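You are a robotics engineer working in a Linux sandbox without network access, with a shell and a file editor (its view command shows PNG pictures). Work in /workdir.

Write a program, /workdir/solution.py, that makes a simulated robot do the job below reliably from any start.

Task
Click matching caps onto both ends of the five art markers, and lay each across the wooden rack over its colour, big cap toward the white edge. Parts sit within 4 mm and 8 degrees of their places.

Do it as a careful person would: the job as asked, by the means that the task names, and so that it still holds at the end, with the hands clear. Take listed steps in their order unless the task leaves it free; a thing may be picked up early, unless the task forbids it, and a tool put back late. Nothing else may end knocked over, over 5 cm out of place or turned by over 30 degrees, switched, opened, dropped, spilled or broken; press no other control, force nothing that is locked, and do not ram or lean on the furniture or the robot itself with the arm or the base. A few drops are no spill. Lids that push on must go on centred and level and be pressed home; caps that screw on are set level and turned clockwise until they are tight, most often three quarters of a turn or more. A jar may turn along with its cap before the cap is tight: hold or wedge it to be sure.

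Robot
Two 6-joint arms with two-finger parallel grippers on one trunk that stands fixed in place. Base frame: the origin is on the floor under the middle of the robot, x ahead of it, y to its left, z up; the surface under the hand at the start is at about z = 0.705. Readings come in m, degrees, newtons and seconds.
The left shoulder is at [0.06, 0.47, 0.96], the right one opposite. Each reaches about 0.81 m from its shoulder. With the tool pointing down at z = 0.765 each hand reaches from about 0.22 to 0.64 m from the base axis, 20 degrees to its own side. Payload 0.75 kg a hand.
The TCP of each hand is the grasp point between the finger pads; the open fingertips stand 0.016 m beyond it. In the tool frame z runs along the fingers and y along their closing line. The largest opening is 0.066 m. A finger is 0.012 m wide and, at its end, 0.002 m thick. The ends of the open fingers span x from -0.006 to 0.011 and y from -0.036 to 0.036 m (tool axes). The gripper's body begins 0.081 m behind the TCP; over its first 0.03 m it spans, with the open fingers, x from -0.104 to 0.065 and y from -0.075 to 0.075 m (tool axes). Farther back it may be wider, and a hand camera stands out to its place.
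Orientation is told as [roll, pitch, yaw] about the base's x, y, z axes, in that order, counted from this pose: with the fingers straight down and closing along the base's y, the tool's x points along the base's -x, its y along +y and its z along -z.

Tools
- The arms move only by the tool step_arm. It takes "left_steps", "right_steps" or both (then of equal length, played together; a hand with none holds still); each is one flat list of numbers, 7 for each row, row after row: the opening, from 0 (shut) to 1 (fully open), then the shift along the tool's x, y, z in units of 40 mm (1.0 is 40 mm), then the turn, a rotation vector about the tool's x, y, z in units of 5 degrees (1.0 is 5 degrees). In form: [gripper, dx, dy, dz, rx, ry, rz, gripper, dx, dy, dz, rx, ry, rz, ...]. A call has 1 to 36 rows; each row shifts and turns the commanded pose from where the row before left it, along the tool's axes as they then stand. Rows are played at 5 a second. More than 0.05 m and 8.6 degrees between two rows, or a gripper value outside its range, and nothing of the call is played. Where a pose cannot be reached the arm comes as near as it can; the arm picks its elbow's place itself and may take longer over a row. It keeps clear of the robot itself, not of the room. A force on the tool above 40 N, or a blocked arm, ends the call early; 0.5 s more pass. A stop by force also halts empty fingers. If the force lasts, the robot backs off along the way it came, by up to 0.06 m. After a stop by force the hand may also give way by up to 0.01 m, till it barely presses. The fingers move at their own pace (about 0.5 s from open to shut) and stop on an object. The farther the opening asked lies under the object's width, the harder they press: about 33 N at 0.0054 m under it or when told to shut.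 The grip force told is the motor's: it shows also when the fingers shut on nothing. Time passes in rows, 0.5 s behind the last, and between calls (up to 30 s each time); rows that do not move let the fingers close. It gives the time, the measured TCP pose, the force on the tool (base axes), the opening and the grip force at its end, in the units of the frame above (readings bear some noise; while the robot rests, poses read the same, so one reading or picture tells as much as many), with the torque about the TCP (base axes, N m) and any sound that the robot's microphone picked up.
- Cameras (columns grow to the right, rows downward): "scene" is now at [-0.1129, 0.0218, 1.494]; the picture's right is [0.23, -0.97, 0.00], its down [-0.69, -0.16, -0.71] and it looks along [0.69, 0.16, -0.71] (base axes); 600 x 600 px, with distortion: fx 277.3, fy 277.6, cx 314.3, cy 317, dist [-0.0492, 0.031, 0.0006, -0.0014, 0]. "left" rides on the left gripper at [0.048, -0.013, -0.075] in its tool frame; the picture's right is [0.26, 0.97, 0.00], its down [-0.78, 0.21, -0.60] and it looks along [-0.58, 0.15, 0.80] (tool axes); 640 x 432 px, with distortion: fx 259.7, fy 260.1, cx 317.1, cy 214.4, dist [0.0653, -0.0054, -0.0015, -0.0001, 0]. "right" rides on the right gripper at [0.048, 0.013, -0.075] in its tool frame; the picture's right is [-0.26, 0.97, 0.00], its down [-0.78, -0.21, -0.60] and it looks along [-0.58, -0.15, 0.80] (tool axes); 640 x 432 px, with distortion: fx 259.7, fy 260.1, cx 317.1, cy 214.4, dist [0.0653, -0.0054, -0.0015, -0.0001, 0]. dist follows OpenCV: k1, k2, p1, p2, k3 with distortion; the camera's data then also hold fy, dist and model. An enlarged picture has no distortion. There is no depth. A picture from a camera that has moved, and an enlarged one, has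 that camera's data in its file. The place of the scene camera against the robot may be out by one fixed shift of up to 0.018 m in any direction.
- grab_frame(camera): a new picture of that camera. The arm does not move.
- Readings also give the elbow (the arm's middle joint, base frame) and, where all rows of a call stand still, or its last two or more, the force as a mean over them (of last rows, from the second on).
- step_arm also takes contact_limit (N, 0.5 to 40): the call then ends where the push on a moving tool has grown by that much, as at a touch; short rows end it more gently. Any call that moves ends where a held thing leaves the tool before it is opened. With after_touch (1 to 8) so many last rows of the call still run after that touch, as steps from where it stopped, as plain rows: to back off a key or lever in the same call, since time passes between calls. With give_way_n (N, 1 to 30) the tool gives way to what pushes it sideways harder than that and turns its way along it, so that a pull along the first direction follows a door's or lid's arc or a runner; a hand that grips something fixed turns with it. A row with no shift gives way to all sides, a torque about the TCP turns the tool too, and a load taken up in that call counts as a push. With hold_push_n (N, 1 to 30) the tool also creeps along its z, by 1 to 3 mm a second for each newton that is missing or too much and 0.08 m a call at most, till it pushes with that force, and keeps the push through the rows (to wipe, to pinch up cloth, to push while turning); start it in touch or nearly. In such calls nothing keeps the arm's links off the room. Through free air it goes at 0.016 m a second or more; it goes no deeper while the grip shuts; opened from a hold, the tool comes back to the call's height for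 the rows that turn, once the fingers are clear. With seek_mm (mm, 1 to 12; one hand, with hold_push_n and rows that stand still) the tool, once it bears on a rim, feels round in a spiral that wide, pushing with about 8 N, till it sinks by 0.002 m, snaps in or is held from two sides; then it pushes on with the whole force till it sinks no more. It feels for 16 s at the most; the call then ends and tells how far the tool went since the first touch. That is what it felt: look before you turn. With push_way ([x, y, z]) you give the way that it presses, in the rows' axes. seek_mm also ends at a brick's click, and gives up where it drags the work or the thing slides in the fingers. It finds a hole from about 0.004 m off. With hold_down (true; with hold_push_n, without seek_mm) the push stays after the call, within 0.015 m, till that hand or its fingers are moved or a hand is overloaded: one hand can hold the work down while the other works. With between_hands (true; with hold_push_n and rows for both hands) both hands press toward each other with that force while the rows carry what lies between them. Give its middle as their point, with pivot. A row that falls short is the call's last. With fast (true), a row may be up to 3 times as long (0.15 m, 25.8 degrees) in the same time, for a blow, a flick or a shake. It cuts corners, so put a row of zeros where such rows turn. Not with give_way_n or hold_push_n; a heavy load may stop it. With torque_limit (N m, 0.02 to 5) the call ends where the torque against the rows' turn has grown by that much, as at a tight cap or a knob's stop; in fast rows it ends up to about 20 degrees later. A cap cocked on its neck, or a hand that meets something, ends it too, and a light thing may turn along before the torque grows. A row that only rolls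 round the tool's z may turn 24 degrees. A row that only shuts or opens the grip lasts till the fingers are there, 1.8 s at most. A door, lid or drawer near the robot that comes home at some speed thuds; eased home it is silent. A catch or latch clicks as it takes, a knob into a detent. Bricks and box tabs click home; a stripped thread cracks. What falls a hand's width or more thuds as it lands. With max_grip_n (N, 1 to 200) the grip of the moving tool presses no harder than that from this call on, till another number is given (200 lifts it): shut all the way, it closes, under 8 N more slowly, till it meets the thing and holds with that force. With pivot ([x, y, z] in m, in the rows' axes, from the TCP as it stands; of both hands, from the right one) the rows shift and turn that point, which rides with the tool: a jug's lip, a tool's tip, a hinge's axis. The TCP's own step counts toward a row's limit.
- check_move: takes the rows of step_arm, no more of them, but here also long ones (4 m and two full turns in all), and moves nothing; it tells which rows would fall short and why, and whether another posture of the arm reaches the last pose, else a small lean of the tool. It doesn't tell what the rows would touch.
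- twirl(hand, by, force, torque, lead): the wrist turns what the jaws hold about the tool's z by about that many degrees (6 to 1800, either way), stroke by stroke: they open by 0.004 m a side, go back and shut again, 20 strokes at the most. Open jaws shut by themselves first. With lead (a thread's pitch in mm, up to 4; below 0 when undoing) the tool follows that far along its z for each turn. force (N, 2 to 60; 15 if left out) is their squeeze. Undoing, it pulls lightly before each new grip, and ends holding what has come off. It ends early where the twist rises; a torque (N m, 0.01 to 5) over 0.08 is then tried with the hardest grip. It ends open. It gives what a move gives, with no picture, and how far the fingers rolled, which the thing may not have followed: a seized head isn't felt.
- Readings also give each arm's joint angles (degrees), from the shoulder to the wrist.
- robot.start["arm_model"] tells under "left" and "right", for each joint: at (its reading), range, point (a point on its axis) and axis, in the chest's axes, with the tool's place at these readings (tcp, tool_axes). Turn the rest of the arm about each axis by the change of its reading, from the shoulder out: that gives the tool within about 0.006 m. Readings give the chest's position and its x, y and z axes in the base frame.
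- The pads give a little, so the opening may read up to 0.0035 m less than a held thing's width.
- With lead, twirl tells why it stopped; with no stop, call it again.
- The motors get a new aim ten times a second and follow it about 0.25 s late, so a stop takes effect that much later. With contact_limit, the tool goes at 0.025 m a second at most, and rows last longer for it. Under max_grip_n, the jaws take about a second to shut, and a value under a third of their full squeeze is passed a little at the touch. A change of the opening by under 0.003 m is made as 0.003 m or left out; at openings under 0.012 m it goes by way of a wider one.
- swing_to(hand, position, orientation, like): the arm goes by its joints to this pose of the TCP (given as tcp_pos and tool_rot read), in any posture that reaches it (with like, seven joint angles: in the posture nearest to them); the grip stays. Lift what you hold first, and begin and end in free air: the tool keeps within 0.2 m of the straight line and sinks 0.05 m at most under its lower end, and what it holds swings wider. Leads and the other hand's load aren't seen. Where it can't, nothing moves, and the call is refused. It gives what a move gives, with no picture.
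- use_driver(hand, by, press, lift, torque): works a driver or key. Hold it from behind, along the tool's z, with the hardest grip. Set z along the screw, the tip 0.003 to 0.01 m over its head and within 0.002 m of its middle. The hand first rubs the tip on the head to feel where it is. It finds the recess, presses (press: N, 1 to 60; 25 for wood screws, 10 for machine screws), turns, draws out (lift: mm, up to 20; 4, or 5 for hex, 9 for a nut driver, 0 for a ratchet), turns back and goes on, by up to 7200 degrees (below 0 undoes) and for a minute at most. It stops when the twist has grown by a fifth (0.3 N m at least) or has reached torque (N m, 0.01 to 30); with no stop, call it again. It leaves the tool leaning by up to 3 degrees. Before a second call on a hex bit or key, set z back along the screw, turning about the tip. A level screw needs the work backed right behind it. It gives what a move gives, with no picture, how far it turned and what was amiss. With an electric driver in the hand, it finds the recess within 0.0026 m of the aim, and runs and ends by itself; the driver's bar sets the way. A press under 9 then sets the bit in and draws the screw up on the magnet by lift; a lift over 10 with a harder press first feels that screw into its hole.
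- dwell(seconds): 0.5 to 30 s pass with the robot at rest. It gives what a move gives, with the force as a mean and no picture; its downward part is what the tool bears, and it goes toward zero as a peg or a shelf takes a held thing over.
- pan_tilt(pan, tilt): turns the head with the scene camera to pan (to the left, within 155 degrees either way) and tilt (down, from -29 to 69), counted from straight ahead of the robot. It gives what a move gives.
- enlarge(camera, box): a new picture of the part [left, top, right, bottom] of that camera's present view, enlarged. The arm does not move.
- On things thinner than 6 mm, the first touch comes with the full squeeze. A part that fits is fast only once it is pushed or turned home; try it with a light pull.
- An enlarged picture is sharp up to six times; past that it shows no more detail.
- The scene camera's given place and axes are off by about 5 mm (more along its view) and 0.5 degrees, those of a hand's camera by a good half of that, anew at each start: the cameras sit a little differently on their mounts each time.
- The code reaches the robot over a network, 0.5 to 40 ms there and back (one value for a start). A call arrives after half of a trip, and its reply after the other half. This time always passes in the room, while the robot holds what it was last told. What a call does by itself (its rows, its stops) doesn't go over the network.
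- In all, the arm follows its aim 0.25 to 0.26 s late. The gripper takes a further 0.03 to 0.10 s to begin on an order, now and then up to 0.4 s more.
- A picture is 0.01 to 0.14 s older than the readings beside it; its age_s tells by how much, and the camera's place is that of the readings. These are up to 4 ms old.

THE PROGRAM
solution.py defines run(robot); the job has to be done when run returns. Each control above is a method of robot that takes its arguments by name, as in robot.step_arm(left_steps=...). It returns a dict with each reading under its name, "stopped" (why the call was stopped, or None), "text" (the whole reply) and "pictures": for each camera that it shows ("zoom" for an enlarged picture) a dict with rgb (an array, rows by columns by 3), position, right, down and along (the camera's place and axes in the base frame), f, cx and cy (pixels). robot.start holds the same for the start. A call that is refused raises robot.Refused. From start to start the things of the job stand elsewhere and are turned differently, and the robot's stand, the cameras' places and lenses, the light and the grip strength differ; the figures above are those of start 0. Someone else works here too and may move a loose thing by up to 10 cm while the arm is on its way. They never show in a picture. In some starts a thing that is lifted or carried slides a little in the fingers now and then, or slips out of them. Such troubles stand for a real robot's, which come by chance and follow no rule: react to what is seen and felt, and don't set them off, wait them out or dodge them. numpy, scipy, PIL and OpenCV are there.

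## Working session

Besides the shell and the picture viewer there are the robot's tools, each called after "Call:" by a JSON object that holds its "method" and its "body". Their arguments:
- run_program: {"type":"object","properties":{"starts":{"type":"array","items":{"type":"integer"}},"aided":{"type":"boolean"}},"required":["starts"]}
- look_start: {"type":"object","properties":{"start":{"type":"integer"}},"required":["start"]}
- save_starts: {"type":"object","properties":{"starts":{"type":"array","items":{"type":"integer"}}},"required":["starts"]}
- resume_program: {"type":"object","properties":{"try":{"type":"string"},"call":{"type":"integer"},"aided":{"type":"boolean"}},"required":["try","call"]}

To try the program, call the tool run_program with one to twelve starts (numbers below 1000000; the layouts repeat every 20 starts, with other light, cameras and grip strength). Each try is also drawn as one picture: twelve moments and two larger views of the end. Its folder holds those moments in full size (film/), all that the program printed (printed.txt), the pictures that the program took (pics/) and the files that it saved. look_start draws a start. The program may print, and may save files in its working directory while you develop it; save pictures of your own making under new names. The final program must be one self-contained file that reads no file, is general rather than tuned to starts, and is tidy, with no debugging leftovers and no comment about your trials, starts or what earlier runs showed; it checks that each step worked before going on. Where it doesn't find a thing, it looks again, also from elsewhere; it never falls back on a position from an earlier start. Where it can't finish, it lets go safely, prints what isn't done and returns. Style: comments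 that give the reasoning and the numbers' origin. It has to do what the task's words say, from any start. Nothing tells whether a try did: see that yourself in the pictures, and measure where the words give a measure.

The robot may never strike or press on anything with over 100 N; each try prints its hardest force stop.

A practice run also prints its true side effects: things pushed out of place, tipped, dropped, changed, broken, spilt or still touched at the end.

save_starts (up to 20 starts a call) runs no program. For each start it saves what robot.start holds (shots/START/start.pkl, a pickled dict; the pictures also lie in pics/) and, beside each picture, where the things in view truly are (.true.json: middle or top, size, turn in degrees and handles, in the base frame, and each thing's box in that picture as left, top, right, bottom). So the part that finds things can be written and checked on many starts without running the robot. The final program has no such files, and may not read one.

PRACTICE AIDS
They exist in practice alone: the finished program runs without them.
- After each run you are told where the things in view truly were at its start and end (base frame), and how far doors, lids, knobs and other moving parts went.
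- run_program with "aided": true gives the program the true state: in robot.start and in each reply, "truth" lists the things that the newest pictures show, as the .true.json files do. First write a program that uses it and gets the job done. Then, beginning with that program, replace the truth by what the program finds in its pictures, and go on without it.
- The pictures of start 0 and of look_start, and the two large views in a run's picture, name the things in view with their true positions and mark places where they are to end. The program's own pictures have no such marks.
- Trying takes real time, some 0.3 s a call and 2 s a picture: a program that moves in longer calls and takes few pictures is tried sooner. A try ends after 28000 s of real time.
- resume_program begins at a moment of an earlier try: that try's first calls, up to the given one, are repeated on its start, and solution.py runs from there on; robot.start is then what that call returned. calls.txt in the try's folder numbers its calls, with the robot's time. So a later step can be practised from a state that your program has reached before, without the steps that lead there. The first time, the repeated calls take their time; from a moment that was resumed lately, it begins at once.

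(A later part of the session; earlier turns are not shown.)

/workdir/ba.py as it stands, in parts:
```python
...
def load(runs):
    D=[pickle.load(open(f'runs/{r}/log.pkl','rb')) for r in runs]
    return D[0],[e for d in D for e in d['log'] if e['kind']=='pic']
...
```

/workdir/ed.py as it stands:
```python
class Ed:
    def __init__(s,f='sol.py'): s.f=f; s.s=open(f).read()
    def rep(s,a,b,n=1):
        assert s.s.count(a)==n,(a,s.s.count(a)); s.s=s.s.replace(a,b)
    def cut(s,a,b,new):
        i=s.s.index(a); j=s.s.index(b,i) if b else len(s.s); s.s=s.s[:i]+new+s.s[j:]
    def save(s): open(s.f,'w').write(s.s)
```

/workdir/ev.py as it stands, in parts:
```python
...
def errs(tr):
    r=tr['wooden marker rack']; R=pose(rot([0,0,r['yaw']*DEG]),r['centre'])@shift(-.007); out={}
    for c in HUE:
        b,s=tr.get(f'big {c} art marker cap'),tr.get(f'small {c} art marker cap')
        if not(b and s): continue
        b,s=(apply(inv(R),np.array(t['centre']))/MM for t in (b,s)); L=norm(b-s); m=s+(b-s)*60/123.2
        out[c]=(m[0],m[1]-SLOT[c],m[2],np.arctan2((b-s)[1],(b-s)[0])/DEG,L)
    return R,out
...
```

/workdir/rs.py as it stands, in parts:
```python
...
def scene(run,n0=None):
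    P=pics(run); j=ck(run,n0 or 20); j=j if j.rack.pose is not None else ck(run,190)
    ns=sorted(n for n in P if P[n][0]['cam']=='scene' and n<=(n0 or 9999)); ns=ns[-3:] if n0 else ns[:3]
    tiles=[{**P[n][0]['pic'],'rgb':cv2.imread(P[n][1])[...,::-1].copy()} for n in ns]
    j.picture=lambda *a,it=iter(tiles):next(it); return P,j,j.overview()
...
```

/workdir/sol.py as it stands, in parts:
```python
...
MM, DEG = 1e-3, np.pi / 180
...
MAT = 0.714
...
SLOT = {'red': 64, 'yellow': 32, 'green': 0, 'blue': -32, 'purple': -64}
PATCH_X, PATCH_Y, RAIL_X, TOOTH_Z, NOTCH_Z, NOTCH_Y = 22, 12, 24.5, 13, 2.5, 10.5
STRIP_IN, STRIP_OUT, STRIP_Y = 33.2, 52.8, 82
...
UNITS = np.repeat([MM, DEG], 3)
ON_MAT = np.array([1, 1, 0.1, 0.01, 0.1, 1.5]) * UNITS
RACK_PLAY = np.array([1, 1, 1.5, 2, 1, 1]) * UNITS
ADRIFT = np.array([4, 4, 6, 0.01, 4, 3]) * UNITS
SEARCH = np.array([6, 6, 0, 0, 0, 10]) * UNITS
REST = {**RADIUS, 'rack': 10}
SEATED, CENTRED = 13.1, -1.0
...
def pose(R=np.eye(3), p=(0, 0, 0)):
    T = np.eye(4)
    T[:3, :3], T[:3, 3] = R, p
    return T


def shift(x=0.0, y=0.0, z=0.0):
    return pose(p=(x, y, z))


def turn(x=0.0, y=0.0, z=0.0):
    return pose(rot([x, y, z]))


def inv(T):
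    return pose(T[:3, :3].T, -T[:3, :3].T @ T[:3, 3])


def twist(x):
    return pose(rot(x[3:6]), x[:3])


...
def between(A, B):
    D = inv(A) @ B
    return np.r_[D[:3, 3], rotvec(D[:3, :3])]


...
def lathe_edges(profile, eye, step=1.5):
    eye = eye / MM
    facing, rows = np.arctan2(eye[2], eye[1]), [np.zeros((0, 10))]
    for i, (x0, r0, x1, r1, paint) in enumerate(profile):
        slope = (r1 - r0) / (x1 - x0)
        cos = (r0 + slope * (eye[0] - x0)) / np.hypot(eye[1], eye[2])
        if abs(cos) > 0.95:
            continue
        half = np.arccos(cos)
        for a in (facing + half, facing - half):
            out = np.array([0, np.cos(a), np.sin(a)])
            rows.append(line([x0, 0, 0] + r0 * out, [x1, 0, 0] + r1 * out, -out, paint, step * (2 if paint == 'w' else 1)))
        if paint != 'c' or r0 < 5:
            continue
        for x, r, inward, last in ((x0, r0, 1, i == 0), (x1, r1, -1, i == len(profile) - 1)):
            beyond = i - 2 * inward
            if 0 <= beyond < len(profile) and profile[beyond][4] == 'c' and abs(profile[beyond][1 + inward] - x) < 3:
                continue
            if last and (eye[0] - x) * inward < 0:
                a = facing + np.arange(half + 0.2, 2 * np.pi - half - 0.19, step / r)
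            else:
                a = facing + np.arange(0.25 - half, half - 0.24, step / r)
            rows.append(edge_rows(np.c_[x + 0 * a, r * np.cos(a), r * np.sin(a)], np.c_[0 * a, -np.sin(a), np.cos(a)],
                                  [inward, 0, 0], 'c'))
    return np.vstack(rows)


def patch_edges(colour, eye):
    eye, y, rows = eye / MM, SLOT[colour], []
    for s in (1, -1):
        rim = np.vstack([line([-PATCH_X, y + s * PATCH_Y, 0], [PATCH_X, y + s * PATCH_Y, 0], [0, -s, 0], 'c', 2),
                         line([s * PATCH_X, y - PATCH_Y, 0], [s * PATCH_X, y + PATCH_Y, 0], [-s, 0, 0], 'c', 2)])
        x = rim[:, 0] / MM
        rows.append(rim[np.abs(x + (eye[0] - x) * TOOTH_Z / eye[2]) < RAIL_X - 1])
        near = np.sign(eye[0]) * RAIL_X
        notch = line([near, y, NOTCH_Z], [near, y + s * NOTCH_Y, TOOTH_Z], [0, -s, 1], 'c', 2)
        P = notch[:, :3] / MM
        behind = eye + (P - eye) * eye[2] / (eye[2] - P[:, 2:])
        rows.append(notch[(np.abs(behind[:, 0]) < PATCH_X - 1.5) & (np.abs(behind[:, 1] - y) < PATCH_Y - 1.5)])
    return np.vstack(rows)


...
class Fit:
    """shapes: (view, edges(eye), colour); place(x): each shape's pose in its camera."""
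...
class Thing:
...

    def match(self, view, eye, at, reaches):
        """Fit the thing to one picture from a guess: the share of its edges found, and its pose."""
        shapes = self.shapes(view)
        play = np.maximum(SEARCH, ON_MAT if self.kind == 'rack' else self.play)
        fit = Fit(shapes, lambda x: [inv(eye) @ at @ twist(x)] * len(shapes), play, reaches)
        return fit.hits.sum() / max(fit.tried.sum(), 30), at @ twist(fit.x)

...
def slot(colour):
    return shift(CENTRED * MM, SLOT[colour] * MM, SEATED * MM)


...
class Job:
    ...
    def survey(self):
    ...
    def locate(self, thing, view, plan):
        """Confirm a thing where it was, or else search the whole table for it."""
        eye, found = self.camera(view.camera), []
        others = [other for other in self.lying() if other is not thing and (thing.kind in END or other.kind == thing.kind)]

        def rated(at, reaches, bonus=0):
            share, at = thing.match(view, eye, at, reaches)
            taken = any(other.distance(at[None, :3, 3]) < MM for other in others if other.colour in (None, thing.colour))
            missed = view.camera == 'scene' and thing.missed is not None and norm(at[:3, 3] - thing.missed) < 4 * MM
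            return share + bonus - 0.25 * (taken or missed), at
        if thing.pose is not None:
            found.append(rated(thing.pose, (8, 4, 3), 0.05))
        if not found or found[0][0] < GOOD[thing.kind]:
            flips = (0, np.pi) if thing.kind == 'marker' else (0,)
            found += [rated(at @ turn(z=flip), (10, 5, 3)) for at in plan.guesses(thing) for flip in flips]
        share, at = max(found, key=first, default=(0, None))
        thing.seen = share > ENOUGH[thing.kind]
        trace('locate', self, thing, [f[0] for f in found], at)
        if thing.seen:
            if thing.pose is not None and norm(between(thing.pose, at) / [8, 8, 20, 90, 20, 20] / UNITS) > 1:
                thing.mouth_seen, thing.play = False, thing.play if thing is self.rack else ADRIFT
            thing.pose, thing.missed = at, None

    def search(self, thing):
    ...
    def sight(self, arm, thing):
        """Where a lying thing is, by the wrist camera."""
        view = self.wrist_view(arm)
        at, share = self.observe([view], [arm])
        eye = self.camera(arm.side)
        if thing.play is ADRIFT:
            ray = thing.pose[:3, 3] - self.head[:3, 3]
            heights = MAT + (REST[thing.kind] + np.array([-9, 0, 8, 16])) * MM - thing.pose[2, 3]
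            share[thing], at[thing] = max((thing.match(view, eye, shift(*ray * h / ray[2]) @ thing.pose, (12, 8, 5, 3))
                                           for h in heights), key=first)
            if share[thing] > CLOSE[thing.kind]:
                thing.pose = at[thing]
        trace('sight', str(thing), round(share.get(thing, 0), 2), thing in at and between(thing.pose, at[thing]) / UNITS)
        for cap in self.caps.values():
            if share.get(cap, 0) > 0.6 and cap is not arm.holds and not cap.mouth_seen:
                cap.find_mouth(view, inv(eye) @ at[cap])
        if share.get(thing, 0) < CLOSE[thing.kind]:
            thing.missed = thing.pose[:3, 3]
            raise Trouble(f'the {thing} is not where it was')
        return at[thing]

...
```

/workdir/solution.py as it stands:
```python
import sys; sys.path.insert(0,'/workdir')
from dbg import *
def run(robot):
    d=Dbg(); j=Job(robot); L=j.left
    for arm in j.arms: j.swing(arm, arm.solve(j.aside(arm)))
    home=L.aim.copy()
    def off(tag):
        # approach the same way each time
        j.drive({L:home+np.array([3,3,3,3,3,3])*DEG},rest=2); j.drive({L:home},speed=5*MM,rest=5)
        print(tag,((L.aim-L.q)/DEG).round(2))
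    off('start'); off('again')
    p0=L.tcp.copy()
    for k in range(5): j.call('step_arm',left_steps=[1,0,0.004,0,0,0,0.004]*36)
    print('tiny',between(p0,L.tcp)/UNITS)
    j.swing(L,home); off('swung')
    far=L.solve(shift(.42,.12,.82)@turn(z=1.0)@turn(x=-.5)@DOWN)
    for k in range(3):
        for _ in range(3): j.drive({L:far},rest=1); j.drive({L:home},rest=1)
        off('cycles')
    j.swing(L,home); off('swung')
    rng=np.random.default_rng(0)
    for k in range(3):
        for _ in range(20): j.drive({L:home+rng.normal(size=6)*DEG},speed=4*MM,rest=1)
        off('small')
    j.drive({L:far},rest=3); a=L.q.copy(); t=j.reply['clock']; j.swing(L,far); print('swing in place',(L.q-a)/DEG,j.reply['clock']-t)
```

```bash
cd /workdir && cat > e6.py <<'E'
from ed import Ed
e=Ed()
e.cut('        near = np.sign(eye[0]) * RAIL_X','    return np.vstack(rows)','')
e.rep('PATCH_X, PATCH_Y, RAIL_X, TOOTH_Z, NOTCH_Z, NOTCH_Y = 22, 12, 24.5, 13, 2.5, 10.5','PATCH_X, PATCH_Y, RAIL_X, TOOTH_Z = 22, 12, 24.5, 13')
e.rep('RACK_PLAY = np.array([1, 1, 1.5, 2, 1, 1]) * UNITS','RACK_PLAY = np.array([1, 1, 1.5, 2, 1, 1]) * UNITS\nTIPPED = np.array([1, 1, 0.1, 3, 2, 1]) * UNITS')
e.rep('''    def match(self, view, eye, at, reaches):
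        """Fit the thing to one picture from a guess: the share of its edges found, and its pose."""
        shapes = self.shapes(view)
        play = np.maximum(SEARCH, ON_MAT if self.kind == 'rack' else self.play)
        fit = Fit(shapes, lambda x: [inv(eye) @ at @ twist(x)] * len(shapes), play, reaches)
''','''    def match(self, view, eye, at, reaches, play):
        """Fit the thing to one picture from a guess: the share of its edges found, and its pose."""
        shapes = self.shapes(view)
        fit = Fit(shapes, lambda x: [inv(eye) @ at @ twist(x)] * len(shapes), np.maximum(SEARCH, play), reaches)
''')
e.rep('''            share, at = thing.match(view, eye, at, reaches)
''','''            share, at = thing.match(view, eye, at, reaches, TIPPED if thing is self.rack else thing.play)
''')
e.rep('''        if thing.seen:
            if thing.pose is not None and norm''','''        if thing.seen:
            if thing is self.rack and at[2, 2] > np.cos(2.5 * DEG):
                flat = shift(*at[:2, 3], MAT + REST['rack'] * MM) @ turn(z=np.arctan2(at[1, 0], at[0, 0]))
                at = thing.match(view, eye, flat, (4, 3), ON_MAT)[1]
            if thing.pose is not None and norm''')
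e.rep('''thing.pose, (12, 8, 5, 3))
''','''thing.pose, (12, 8, 5, 3), ADRIFT)
''')
e.save()
E
python3 e6.py && cat > sv2.py <<'E'
import sys
from rs import *
from ev import errs
allr=[]
for run in sorted(sum((glob.glob(f'runs/{t}*') for t in sys.argv[1:]),[])):
    run=run[5:]; log=pickle.load(open(f'runs/{run}/log.pkl','rb'))['log']; tr={}; T={}
    for e in log:
        if e['kind']=='pic' and e['truth']: tr={**tr,**{t['name']:t for t in e['truth']}}; T[e['n']]=tr
    ns=sorted(int(g.split('/ck')[-1][:-4]) for g in glob.glob(f'runs/{run}/ck*.pkl')); out=[]; last=None
    for n in ns:
        if run=='023_start11' and n>600: continue
        _,e=errs(T[max(k for k in T if k<=n)]); key={c for c in e if abs(e[c][2]-12)<8 and abs(e[c][1])<5}
        if key==last and n!=ns[-1]: continue
        last=key
        P,j,v=scene(run,n); j.make_room=lambda *a:0; j.overview=lambda:v; j.rack.has=set(key); sh={}
        sol.trace=lambda k,*a:sh.__setitem__(str(a[1]),max(a[2],default=0)) if k=='locate' else None
        j.survey()
        d=[(between(j.rack.pose@slot(m.colour),m.pose)/UNITS)[[0,1,5]]+[CENTRED-e[m.colour][0],0,0] for m in j.markers if m.colour in key]
        allr+=d; print(run,n,'share',round(sh['rack'],2),'tilt',round(np.arccos(min(j.rack.pose[2,2],1))/DEG,1),'err',np.array([x[0] for x in d]).round(1),'lat',np.array([x[1] for x in d]).round(1),'min share',round(min(sh.values()),2))
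a=np.array(allr); a=a[abs(a).max(1)<8]; print(len(a),len(allr),a.mean(0),a.std(0))
E
python3 sv2.py 025 023
```

```text
023_start11 6 share 0.9 tilt 0.1 err [] lat [] min share 0.84
023_start11 154 share 0.87 tilt 0.0 err [-0.7] lat [0.4] min share 0.86
023_start11 307 share 0.85 tilt 0.0 err [-1.1 -1.3] lat [ 0.4 -0.1] min share 0.83
023_start11 434 share 0.78 tilt 0.0 err [-1.1 -1.3 -0.7] lat [ 0.4 -0.  -0.2] min share 0.73
023_start11 570 share 0.68 tilt 0.0 err [-1.1 -1.1 -0.7  0.1] lat [ 0.4  0.1 -0.2 -0.6] min share 0.67
023_start13 6 share 0.94 tilt 0.1 err [] lat [] min share 0.81
023_start13 154 share 0.96 tilt 0.1 err [-2.1] lat [1.6] min share 0.88
023_start13 296 share 0.97 tilt 0.1 err [-2.1 -1.3] lat [1.7 1.2] min share 0.89
023_start13 459 share 0.91 tilt 0.1 err [-1.5 -1.3 -1.5] lat [1.6 1.3 0.7] min share 0.91
023_start13 592 share 0.82 tilt 0.0 err [-1.5 -1.3 -1.5 -0.7] lat [1.7 1.3 0.8 0.4] min share 0.82
023_start13 726 share 0.69 tilt 0.0 err [-1.2 -1.3 -1.5 -0.7 -0.5] lat [ 1.6  1.3  0.7  0.4 -0. ] min share 0.69
023_start3 6 share 0.85 tilt 0.0 err [] lat [] min share 0.75
023_start3 152 share 0.86 tilt 0.0 err [1.2] lat [-0.3] min share 0.77
023_start3 278 share 0.85 tilt 0.0 err [1.2 1.7] lat [ 0.  -0.2] min share 0.84
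023_start3 400 share 0.86 tilt 0.0 err [0.5 0.6 1.1] lat [ 0.2 -0.  -0.3] min share 0.83
023_start3 526 share 0.85 tilt 0.0 err [0.8 0.6 0.7 1.1] lat [ 0.6  0.2 -0.  -0.3] min share 0.81
023_start3 653 share 0.81 tilt 0.0 err [0.8 0.9 0.6 0.7 1.1] lat [ 0.8  0.6  0.2 -0.  -0.3] min share 0.81
025_start11 9 share 0.89 tilt 0.0 err [] lat [] min share 0.84
025_start11 154 share 0.87 tilt 0.0 err [-1.] lat [0.4] min share 0.84
025_start11 280 share 0.84 tilt 0.0 err [-1.1 -1. ] lat [ 0.3 -0. ] min share 0.82
025_start11 408 share 0.77 tilt 0.0 err [-1.  -0.9 -0.8] lat [ 0.4  0.  -0.2] min share 0.73
025_start11 541 share 0.67 tilt 0.0 err [-1.1 -0.8 -0.7 -0.3] lat [ 0.4  0.1 -0.2 -0.7] min share 0.67
025_start11 796 share 0.46 tilt 0.0 err [-0.8 -0.8 -0.6 -0.7 -1.1] lat [ 0.4  0.1 -0.3 -0.7 -1. ] min share 0.46
025_start12 9 share 0.79 tilt 0.0 err [] lat [] min share 0.65
025_start12 145 share 0.75 tilt 0.0 err [-0.] lat [0.3] min share 0.65
025_start12 279 share 0.66 tilt 0.0 err [ 0.2 -0. ] lat [0.3 0.5] min share 0.66
025_start12 487 share 0.53 tilt 0.0 err [ 0.5 -0.2  0. ] lat [0.3 0.5 0.4] min share 0.53
025_start12 618 share 0.49 tilt 0.0 err [ 0.6 -0.1  0.1 -0.6] lat [0.2 0.3 0.3 0.4] min share 0.49
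025_start12 752 share 0.43 tilt 0.0 err [ 0.  -0.3 -0.4 -0.5 -1.2] lat [0.  0.2 0.2 0.3 0.4] min share 0.43
025_start15 9 share 0.86 tilt 0.0 err [] lat [] min share 0.83
025_start15 143 share 0.88 tilt 0.0 err [0.7] lat [-0.1] min share 0.85
025_start15 279 share 0.89 tilt 0.0 err [0.6 0.7] lat [ 0.2 -0.1] min share 0.83
025_start15 410 share 0.88 tilt 0.0 err [-0.3  0.6  0.6] lat [ 0.5  0.2 -0.2] min share 0.82
025_start15 540 share 0.85 tilt 0.0 err [-0.3 -0.2  0.6  0.6] lat [ 0.9  0.5  0.2 -0.1] min share 0.83
025_start15 668 share 0.86 tilt 0.0 err [-0.6 -0.2 -0.2  0.6  0.7] lat [ 1.2  0.9  0.5  0.2 -0.1] min share 0.83
025_start17 9 share 0.85 tilt 0.0 err [] lat [] min share 0.85
025_start17 149 share 0.84 tilt 0.0 err [-1.9] lat [-0.1] min share 0.78
025_start17 282 share 0.78 tilt 0.0 err [-1.8 -1.8] lat [ 0.4 -0.2] min share 0.72
025_start17 417 share 0.74 tilt 0.0 err [-1.3 -1.9 -2. ] lat [ 0.8  0.3 -0.2] min share 0.73
025_start17 555 share 0.7 tilt 0.0 err [-0.5 -0.9 -0.9 -0.9] lat [ 1.5  0.9  0.4 -0.1] min share 0.68
025_start17 656 share 0.76 tilt 0.0 err [-0.2 -0.8 -1. ] lat [ 1.4  0.4 -0.2] min share 0.45
025_start17 683 share 0.71 tilt 2.5 err [-0.4 -0.1 -0.5 -0.8] lat [1.6 1.1 0.8 0.2] min share 0.65
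025_start17 703 share 0.49 tilt 0.0 err [-0.6 -0.9 -1.2] lat [ 0.8  0.3 -0.2] min share 0.49
025_start17 1058 share 0.74 tilt 0.0 err [ 0.7 -0.4 -0.9 -1.2] lat [ 1.7  0.9  0.4 -0.1] min share 0.69
025_start17 1089 share 0.74 tilt 0.0 err [ 0.9 -0.6 -1.1 -1.3] lat [ 1.7  0.8  0.3 -0.2] min share 0.7
025_start5 9 share 0.92 tilt 0.1 err [] lat [] min share 0.82
025_start5 151 share 0.94 tilt 0.1 err [-0.6] lat [2.2] min share 0.82
025_start5 284 share 0.97 tilt 0.1 err [-0.5 -0.3] lat [2.3 1.9] min share 0.84
025_start5 416 share 0.98 tilt 0.0 err [-0.1 -0.3 -0.5] lat [2.  1.7 1.2] min share 0.86
025_start5 691 share 0.9 tilt 0.0 err [-1.9 -0.5 -0.8 -0.1] lat [-6.5  1.9  1.4  1. ] min share 0.87
025_start5 821 share 0.71 tilt 0.0 err [-2.1 -0.5 -0.8 -0.1  0.1] lat [-6.9  1.9  1.4  1.   0.8] min share 0.71
025_start5 852 share 0.71 tilt 0.0 err [-0.8 -0.5 -0.8 -0.1  0.1] lat [2.2 1.9 1.4 1.  0.8] min share 0.71
025_start9 9 share 0.89 tilt 4.5 err [] lat [] min share 0.44
025_start9 151 share 0.91 tilt 0.0 err [0.4] lat [0.3] min share 0.81
025_start9 280 share 0.85 tilt 4.0 err [-0.  1.] lat [-2. -1.] min share 0.79
025_start9 417 share 0.82 tilt 3.6 err [0.4 1.  1.2] lat [-2.1 -0.9 -0.4] min share 0.78
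025_start9 690 share 0.83 tilt 2.5 err [-1.   0.2  0.5  0.5] lat [-2.1 -0.4  0.8  1.9] min share 0.77
025_start9 837 share 0.5 tilt 0.0 err [ 0.4 -0.1 -0.4 -0.7 -0.5] lat [-2.2 -0.6  1.4  3.6  5.9] min share 0.5
025_start9 995 share 0.24 tilt 0.0 err [ 1.  -0.5 -1.6 -2. ] lat [-2.2 -0.6  1.5  3.8] min share 0.24
025_start9 1048 share 0.62 tilt 2.6 err [-1.4 -1.  -0.6] lat [-0.1  2.4  5.2] min share 0.62
025_start9 1065 share 0.48 tilt 0.0 err [0.3 0.3 0.2 0.8] lat [-2.5 -0.8  1.3  3.6] min share 0.48
025_start9 1158 share 0.52 tilt 0.0 err [ 0.2 -0.9 -1.  -0.8 -0.8] lat [-2.3 -0.6  1.4  3.6  6. ] min share 0.52
025_start9 1217 share 0.49 tilt 0.0 err [ 0.1 -1.  -1.1 -1.3 -1.6] lat [-2.2 -0.6  1.5  3.5  6.3] min share 0.49
169 169 [-0.42  0.51  0.23] [0.83 1.56 0.7 ]
```

```bash
cd /workdir && cp stub.py solution.py && cat stub.py && wc sol.py && sed -n 1,420p sol.py
```

```text
import sys; sys.path.insert(0,'/workdir')
from dbg import *
def run(robot):
    d=Dbg(); j=Job(robot)
    try:
        j.begin(); j.work(); print('todo',[str(m) for m in j.todo()],[(str(m),m.slack) for m in j.markers if m.slack])
    finally: d.save(j)
 1504  9289 73860 sol.py
from contextlib import suppress
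from itertools import product

import cv2
import numpy as np
from scipy.linalg import block_diag
from scipy.ndimage import gaussian_filter1d
from scipy.spatial.transform import Rotation

MM, DEG = 1e-3, np.pi / 180
UP = np.array([0.0, 0.0, 1.0])
DOWN = np.diag([-1.0, 1, -1, 1])
SIDES = ('left', 'right')
HUE = {'red': 2, 'yellow': 45, 'green': 138, 'blue': 222, 'purple': 274}
WOOD_HUE = 27
MAT = 0.714
RADIUS = {'marker': 7.5, 'big': 7.93, 'small': 6.7}
HALF = {'marker': 45.5, 'big': 17.7, 'small': 14.5}
END = {'big': 1, 'small': -1}
BARREL = [(-45.5, 7.5, -43.1, 7.5, 'w'), (-43.1, 7.4, -31.4, 7.4, 'c'), (-31.4, 7.5, 31.4, 7.5, 'w'),
          (31.4, 7.4, 43.1, 7.4, 'c'), (43.1, 7.5, 45.5, 7.5, 'w')]
BARE = {'big': [(45.5, 6, 58.5, 6, 'g'), (58.5, 6, 66.5, 3.9, 'g'), (66.5, 2.8, 71, 2.8, 'c'), (71, 2.8, 75.5, 1.2, 'c')],
        'small': [(-70.3, 1, -64.5, 1.3, 'c'), (-64.5, 1.9, -55.5, 5, 'g'), (-55.5, 5, -45.5, 5, 'g')]}
SLOT = {'red': 64, 'yellow': 32, 'green': 0, 'blue': -32, 'purple': -64}
PATCH_X, PATCH_Y, RAIL_X, TOOTH_Z = 22, 12, 24.5, 13
STRIP_IN, STRIP_OUT, STRIP_Y = 33.2, 52.8, 82
PAD_X, TIP_Z, FULL_OPEN = 2.5, 16, 66
IN_HAND = np.array([3 * MM, 0.4 * MM, 2 * MM, 3 * DEG, 0.7 * DEG])
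UNITS = np.repeat([MM, DEG], 3)
ON_MAT = np.array([1, 1, 0.1, 0.01, 0.1, 1.5]) * UNITS
RACK_PLAY = np.array([1, 1, 1.5, 2, 1, 1]) * UNITS
TIPPED = np.array([1, 1, 0.1, 3, 2, 1]) * UNITS
ADRIFT = np.array([4, 4, 6, 0.01, 4, 3]) * UNITS
SEARCH = np.array([6, 6, 0, 0, 0, 10]) * UNITS
REST = {**RADIUS, 'rack': 10}
SEATED, CENTRED = 13.1, -1.0
TRUNK, TRUNK_GAP = np.array([0.15, 0.822]), 42 * MM
BODY = MM * np.array([[x, s * y, z] for s in (1, 0.5, 0, -0.5, -1) for x, y, z in (
    (65, 35, -68), (25, 80, -81), (-25, 80, -81), (-62, 30, -95), (-115, 30, -95), (-115, 30, -120), (53, 37, -170), (-53, 37, -170))])
HANDOVER = 1.2
FAST = 25 * MM
CLEAR = 0.772
RELEASE = 27
ROUNDS = 12
HARD = 25
GOOD = {'rack': 0.6, 'marker': 0.7, 'big': 0.75, 'small': 0.75}
ENOUGH = {'rack': 0.35, 'marker': 0.5, 'big': 0.55, 'small': 0.55}
CLOSE = {'rack': 0.25, 'marker': 0.55, 'big': 0.55, 'small': 0.55}
FORCES = np.r_[3:15:3, 15:32:1.5]
NIB = {'big': 30, 'small': 25}
GUIDE = {'big': 11, 'small': 8}
PAINT = {'c': 0, 'w': 1, 'g': 2, 'k': 3, 'e': 4}


class Trouble(Exception):
    """A step didn't work out."""


def trace(*a, **k):
    pass


# ---------------------------------------------------------------- geometry

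def rot(v):
    return cv2.Rodrigues(np.asarray(v, float))[0]


def rotvec(R):
    return Rotation.from_matrix(R).as_rotvec()


def pose(R=np.eye(3), p=(0, 0, 0)):
    T = np.eye(4)
    T[:3, :3], T[:3, 3] = R, p
    return T


def shift(x=0.0, y=0.0, z=0.0):
    return pose(p=(x, y, z))


def turn(x=0.0, y=0.0, z=0.0):
    return pose(rot([x, y, z]))


def inv(T):
    return pose(T[:3, :3].T, -T[:3, :3].T @ T[:3, 3])


def twist(x):
    return pose(rot(x[3:6]), x[:3])


def nudged(grip, d):
    pads = shift(PAD_X * MM, 0, 10 * MM)
    return pads @ twist([d[0], d[1], d[2], 0, d[3], d[4]]) @ inv(pads) @ grip


def between(A, B):
    D = inv(A) @ B
    return np.r_[D[:3, 3], rotvec(D[:3, :3])]


def apply(T, X):
    return X @ T[:3, :3].T + T[:3, 3]


def norm(v):
    return np.linalg.norm(v, axis=-1)


def unit(v):
    return v / (norm(v)[..., None] + 1e-12)


def square(M):
    u, _, vt = np.linalg.svd(M)
    return u @ vt


def first(option):
    return option[0]


def jacobian(f, x):
    y = f(x)
    return np.array([(f(x + 1e-6 * e) - y) / 1e-6 for e in np.eye(len(x))]).T


# ---------------------------------------------------------------- pictures

class View:
    def __init__(self, picture, camera):
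        self.camera = camera
        rgb, self.f = picture['rgb'], picture['f']
        self.centre = np.array([picture['cx'], picture['cy']])
        if 'dist' in picture:
            lens = np.array([[self.f, 0, self.centre[0]], [0, picture['fy'], self.centre[1]], [0, 0, 1]])
            ideal = lens.copy()
            ideal[1, 1] = self.f
            maps = cv2.initUndistortRectifyMap(lens, np.array(picture['dist']), None, ideal, rgb.shape[1::-1], cv2.CV_32FC1)
            rgb = cv2.remap(rgb, *maps, cv2.INTER_CUBIC)
        self.raw = rgb
        self.pose = pose(square(np.c_[picture['right'], picture['down'], picture['along']]), picture['position'])
        self.size = np.array(rgb.shape[1::-1])
        image = rgb.astype(np.float32)
        top = image.max(2)
        grey = image[(top > 45) & (top < 240) & (top - image.min(2) < 0.3 * top)]
        image = cv2.GaussianBlur(image / np.median(grey, 0), (0, 0), 0.7)
        self.luma = image.mean(2)
        self.chroma = image.max(2) - image.min(2)
        self.hue = cv2.cvtColor(image, cv2.COLOR_RGB2HSV)[..., 0]
        self.maps = {}

    def colour(self, name):
        if name not in self.maps:
            off = np.abs((self.hue - HUE.get(name, WOOD_HUE) + 180) % 360 - 180)
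            limit = 19 if name in ('red', 'yellow', 'wood') else 30
            self.maps[name] = self.chroma * np.clip((limit - off) / 8, 0, 1)
        return self.maps[name]

    def pixel(self, X):
        return X[..., :2] / X[..., 2:] * self.f + self.centre

    def inside(self, uv, margin=3):
        return ((uv > margin) & (uv < self.size - 1 - margin)).all(-1)


def sample(image, uv):
    uv = uv.astype(np.float32)
    return cv2.remap(image, uv[..., 0], uv[..., 1], cv2.INTER_LINEAR, borderMode=cv2.BORDER_REPLICATE)


def edge_rows(points, tangent, inward, paint):
    return np.c_[points * MM, np.broadcast_to(tangent, points.shape), np.broadcast_to(inward, points.shape),
                 np.full(len(points), PAINT[paint])]


def line(a, b, inward, paint, step):
    a, b = np.array(a, float), np.array(b, float)
    at = np.linspace(0, 1, int(norm(b - a) / step) + 2)[1:-1, None]
    return edge_rows(a + (b - a) * at, unit(b - a), inward, paint)


def lathe_edges(profile, eye, step=1.5):
    eye = eye / MM
    facing, rows = np.arctan2(eye[2], eye[1]), [np.zeros((0, 10))]
    for i, (x0, r0, x1, r1, paint) in enumerate(profile):
        slope = (r1 - r0) / (x1 - x0)
        cos = (r0 + slope * (eye[0] - x0)) / np.hypot(eye[1], eye[2])
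        if abs(cos) > 0.95:
            continue
        half = np.arccos(cos)
        for a in (facing + half, facing - half):
            out = np.array([0, np.cos(a), np.sin(a)])
            rows.append(line([x0, 0, 0] + r0 * out, [x1, 0, 0] + r1 * out, -out, paint, step * (2 if paint == 'w' else 1)))
        if paint != 'c' or r0 < 5:
            continue
        for x, r, inward, last in ((x0, r0, 1, i == 0), (x1, r1, -1, i == len(profile) - 1)):
            beyond = i - 2 * inward
            if 0 <= beyond < len(profile) and profile[beyond][4] == 'c' and abs(profile[beyond][1 + inward] - x) < 3:
                continue
            if last and (eye[0] - x) * inward < 0:
                a = facing + np.arange(half + 0.2, 2 * np.pi - half - 0.19, step / r)
            else:
                a = facing + np.arange(0.25 - half, half - 0.24, step / r)
            rows.append(edge_rows(np.c_[x + 0 * a, r * np.cos(a), r * np.sin(a)], np.c_[0 * a, -np.sin(a), np.cos(a)],
                                  [inward, 0, 0], 'c'))
    return np.vstack(rows)


def patch_edges(colour, eye):
    eye, y, rows = eye / MM, SLOT[colour], []
    for s in (1, -1):
        rim = np.vstack([line([-PATCH_X, y + s * PATCH_Y, 0], [PATCH_X, y + s * PATCH_Y, 0], [0, -s, 0], 'c', 2),
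                         line([s * PATCH_X, y - PATCH_Y, 0], [s * PATCH_X, y + PATCH_Y, 0], [-s, 0, 0], 'c', 2)])
        x = rim[:, 0] / MM
        rows.append(rim[np.abs(x + (eye[0] - x) * TOOTH_Z / eye[2]) < RAIL_X - 1])
    return np.vstack(rows)


def strip_edges(eye):
    rows = [line([STRIP_OUT, -STRIP_Y, 0], [STRIP_OUT, STRIP_Y, 0], [-1, 0, 0], 'w', 1)]
    rows += [line([STRIP_OUT - 10, s * STRIP_Y, 0], [STRIP_OUT, s * STRIP_Y, 0], [0, -s, 0], 'w', 1) for s in (1, -1)]
    if eye[0] > STRIP_IN * MM:
        rows.append(line([STRIP_IN, -STRIP_Y, 0], [STRIP_IN, STRIP_Y, 0], [1, 0, 0], 'w', 1))
    return np.vstack(rows)


def unhidden(rows, eye, filled):
    """Those of the rack's edge points that the markers in these slots don't hide."""
    for colour in filled:
        P = rows[:, 1:3] / MM
        ray, to_axis = unit(eye[1:] / MM - P), [SLOT[colour], SEATED] - P
        rows = rows[np.abs(ray[:, 0] * to_axis[:, 1] - ray[:, 1] * to_axis[:, 0]) > RADIUS['marker'] + 2]
    return rows


def finger_edges(width):
    rows = []
    for s in (1, -1):
        def at(x, y, z):
            return [x, s * (width / 2 + y), z]
        rows += [line(at(7.45, 0, 16), at(-2.45, 0, 16), [0, s, 0], 'k', 1.2),
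                 line(at(-2.45, 0, 16), at(-9.1, 1.8, -4), [0, s, 0], 'k', 1.5),
                 line(at(7.45, 1.95, 16), at(11.7, 10.4, -4), [-1, -s / 2, 0], 'k', 1.5)]
    return np.vstack(rows)


def find_edges(view, T, rows, colour, reach):
    X = apply(T, rows[:, :3])
    keep = X[:, 2] > 0.02
    keep[keep] = view.inside(view.pixel(X[keep]))
    rows, X = rows[keep], X[keep]
    p = view.pixel(X)
    if not len(rows):
        return X, p, p, np.zeros(0), 0
    t, inward = (unit(view.pixel(X + rows[:, i:i + 3] @ T[:3, :3].T * 1e-4) - p) for i in (3, 6))
    n = np.c_[-t[:, 1], t[:, 0]]
    n *= np.sign(np.sum(n * inward, 1))[:, None]
    d = np.arange(-reach - 4, reach + 4.01, 0.5)
    uv = p[:, None] + d[:, None] * n[:, None]
    luma, chroma, tint = (sum(sample(image, uv + k * t[:, None]) for k in (-1, 0, 1)) / 3
                          for image in (view.luma, view.chroma, view.colour(colour) if colour else view.chroma))
    paint = rows[:, 9].astype(int)
    level = np.choose(paint[:, None], [tint, luma, -luma, -luma, tint])
    slope = gaussian_filter1d(level, 1.5, axis=1, order=1)
    peak = (slope >= np.roll(slope, 1, 1)) & (slope > np.roll(slope, -1, 1)) & (np.abs(d) <= reach)
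    i = np.clip(np.argmax(slope * peak * np.exp(-0.5 * (d / reach) ** 2), 1), 7, len(d) - 8)

    def at(values, k):
        return values[np.arange(len(i)), i + k]
    a, b, c = at(slope, -1), at(slope, 0), at(slope, 1)
    found = p + (d[i] + 0.25 * (a - c) / np.minimum(a - 2 * b + c, -1e-6))[:, None] * n
    lit = at(luma, -7) + at(chroma, -7) > 0.33
    plain = lit & (at(luma, 7) > 0.28) & (at(tint, 5) < 0.3)
    keep = at(peak, 0) & (at(level, 5) - at(level, -5) > 0.15) & view.inside(found)
    tinted = at(tint, -6) < 0.5 * at(tint, 6)
    keep &= np.choose(paint, [lit & tinted, plain, plain & (at(tint, -5) < 0.3), at(luma, 5) < 0.35, tinted])
    return rows[keep, :3], found[keep], n[keep], np.array([1, 0.6, 0.3, 1, 1])[paint[keep]], len(rows)


class Fit:
    """shapes: (view, edges(eye), colour); place(x): each shape's pose in its camera."""

    def __init__(self, shapes, place, prior, reaches, x=None):
        prior = np.asarray(prior, float)
        stiff = np.diag(prior ** -2) if prior.ndim == 1 else np.linalg.inv(prior)
        x = np.zeros(len(prior)) if x is None else np.array(x, float)
        for reach in reaches:
            found = [find_edges(view, T, edges(inv(T)[:3, 3]), colour, reach)
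                     for (view, edges, colour), T in zip(shapes, place(x))]

            def misses(x):
                return np.concatenate([np.sum((shape[0].pixel(apply(T, f[0])) - f[1]) * f[2], 1)
                                       for shape, T, f in zip(shapes, place(x), found)])
            trust, miss, J = np.concatenate([f[3] for f in found]), misses(x), jacobian(misses, x)
            step = np.zeros(len(x))
            for scale in np.geomspace(max(reach / 2, 1), max(reach / 8, 0.6), 6):
                w = trust / (1 + ((miss + J @ step) / scale) ** 2) ** 2 / (1.2 * scale) ** 2
                H = J.T @ (J * w[:, None]) + stiff
                step = -np.linalg.solve(H, J.T @ (w * miss) + stiff @ x)
            x = x + step
        close = np.split(np.abs(misses(x)) < max(1.0, reach / 3), np.cumsum([len(f[0]) for f in found])[:-1])
        self.x, self.cov = x, np.linalg.inv(H)
        self.hits, self.tried = np.array([c.sum() for c in close]), np.array([f[4] for f in found])
        trace('fit', shapes, place(x), found, self)


class Thing:
    def __init__(self, kind, colour, at=None):
        self.kind, self.colour, self.pose = kind, colour, at
        self.has, self.slack = set(), set()
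        self.mouth_seen, self.seen, self.missed = False, False, None
        self.rounds = self.shelved = self.squeezed = 0
        self.play = RACK_PLAY if kind == 'rack' else ON_MAT

    def __str__(self):
        return {'rack': 'rack', 'marker': f'{self.colour} marker'}.get(self.kind, f'{self.kind} {self.colour} cap')

    def profile(self):
        if self.kind != 'marker':
            return [(-HALF[self.kind], RADIUS[self.kind], HALF[self.kind], RADIUS[self.kind], 'c')]
        ends = dict(BARE)
        for kind in self.has:
            x = END[kind] * (HALF['marker'] + HALF[kind])
            ends[kind] = [(x - HALF[kind], RADIUS[kind], x + HALF[kind], RADIUS[kind], 'c')]
        return ends['small'] + BARREL + ends['big']

    def axis(self, count=5):
        """Points along the thing's length, in its own frame."""
        if self.kind == 'rack':
            return np.linspace([0, -76 * MM, 0], [0, 76 * MM, 0], count)
        return np.linspace([self.profile()[0][0] * MM, 0, 0], [self.profile()[-1][2] * MM, 0, 0], count)

    def spots(self):
        """Places (mm) seen from above, each with a paint that it shows (+1) or doesn't (-1)."""
        if self.kind == 'rack':
            return ([(x, y, c, 1) for c, y in SLOT.items() if c not in self.has for x in (-10, 0, 10)]
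                    + [(47, y, 'white', 1) for y in (-48, -16, 16, 48)]
                    + [(x, y, 'wood', 1) for x in (-33, 33) for y in (-48, -16, 16, 48)])
        c, half, r = self.colour, HALF[self.kind], RADIUS[self.kind]
        if self.kind == 'marker':
            return ([(x, y, c, sign) for x in (-37, 37) for y, sign in ((-13, -1), (-4, 1), (0, 1), (4, 1), (13, -1))]
                    + [(x, 0, 'white', 1) for x in (-26, -13, 0, 13, 26)])
        return ([(x, y, c, sign) for x in (4 - half, 0, half - 4) for y, sign in ((-2 * r, -1), (-3, 1), (3, 1), (2 * r, -1))]
                + [(x * (half + r + 2), 0, c, -1) for x in (-1, 1)])

    def distance(self, points):
        """How far the nearest of some points is from the thing."""
        X = apply(inv(self.pose), points) / MM
        if self.kind == 'rack':
            boxes = [([-40, -84, -10], [54, 84, 0])] + [([x - 4, -80, 0], [x + 4, 80, TOOTH_Z]) for x in (-28.5, 28.5)]
        else:
            boxes = [self.axis(2) / MM]
        return min(norm(X - np.clip(X, *box)).min() for box in boxes) * MM - RADIUS.get(self.kind, 0) * MM

    def edges(self, eye):
        rows = lathe_edges(self.profile(), eye)
        if self.kind in END:
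            rows[rows[:, 0] > (HALF[self.kind] - 7) * MM, 9] = PAINT['e']
        return rows

    def shapes(self, view):
        if self.kind == 'rack':
            return [(view, lambda eye, c=c: unhidden(patch_edges(c, eye) if c else strip_edges(eye), eye, self.has), c)
                    for c in [*SLOT, None]]
        return [(view, self.edges, self.colour)]

    def match(self, view, eye, at, reaches, play):
        """Fit the thing to one picture from a guess: the share of its edges found, and its pose."""
        shapes = self.shapes(view)
        fit = Fit(shapes, lambda x: [inv(eye) @ at @ twist(x)] * len(shapes), np.maximum(SEARCH, play), reaches)
        return fit.hits.sum() / max(fit.tried.sum(), 30), at @ twist(fit.x)

    def wears(self, kind, view, eye):
        """Whether a marker shows this cap's colour where the bare nib's holder would be grey."""
        spots = apply(inv(eye) @ self.pose @ seat(kind), np.array([[x, 0, 0] for x in (9, 12, 15)]) * MM)
        return sample(view.colour(self.colour), view.pixel(spots)[None]).max() > 0.15

    def find_mouth(self, view, at):
        """Tell by the end that faces the camera which way round a cap lies. at: the cap's pose in the camera."""
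        eye, half, r = inv(at)[:3, 3], HALF[self.kind] * MM, RADIUS[self.kind] * MM
        end, up = np.array([np.sign(eye[0]) * half, 0, 0]), unit(eye * [0, 1, 1])
        if abs(eye[0]) - half < np.sin(22 * DEG) * norm(eye - end) or norm(eye) > 0.25:
            return

        def face(across, heights):
            points = [end + r * (a * np.cross([1, 0, 0], up) + h * up) for a in across for h in heights]
            return view.pixel(apply(at, np.array(points)))[None]
        row = np.linspace(-0.45, 0.45, 5)
        parts = face(row, (0.05, 0.2, 0.35)), face(row, (-0.4, -0.55, -0.7)), face((-0.85, 0.85), np.linspace(-0.3, 0.3, 5))
        if min(sample(view.colour(self.colour), uv).min() for uv in parts) < 0.06:
            return
        upper, lower, rim = (np.median(sample(view.luma, uv)) for uv in parts)
        depth = upper ** 2 / (lower * rim)
        trace('mouth', str(self), eye[0] > 0, round(depth, 2))
        self.mouth_seen = not 0.65 < depth < 0.85
        if self.mouth_seen and (depth < 0.75) != (eye[0] > 0):
            self.pose = self.pose @ turn(z=np.pi)


class Plan:
    """The table from above, as maps of each paint."""
    CELL = 2 * MM

    def __init__(self, view, eye):
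        x, y = np.meshgrid(np.arange(0.16, 0.75, self.CELL), np.arange(-0.5, 0.5, self.CELL), indexing='ij')
        self.points = np.dstack([x, y, np.full(x.shape, MAT + RADIUS['marker'] * MM)])
        X = apply(inv(eye), self.points)
        uv = view.pixel(X)
        shown = view.inside(uv) & (X[..., 2] > 0)
        paints = {name: (view.colour(name) - 0.15) / 0.3 for name in HUE}
        paints['white'] = (view.luma - 1.1 - view.chroma / 2) / 0.2
        paints['wood'] = np.minimum(view.colour('wood') / 0.15, (0.9 - view.luma) / 0.2)
        self.maps = {name: cv2.GaussianBlur(sample(np.clip(m, 0, 1), uv) * shown, (0, 0), 1) for name, m in paints.items()}

    def guesses(self, thing, count=4):
        """The likeliest poses of a thing, by laying its spots over the maps at every place and turn."""
```

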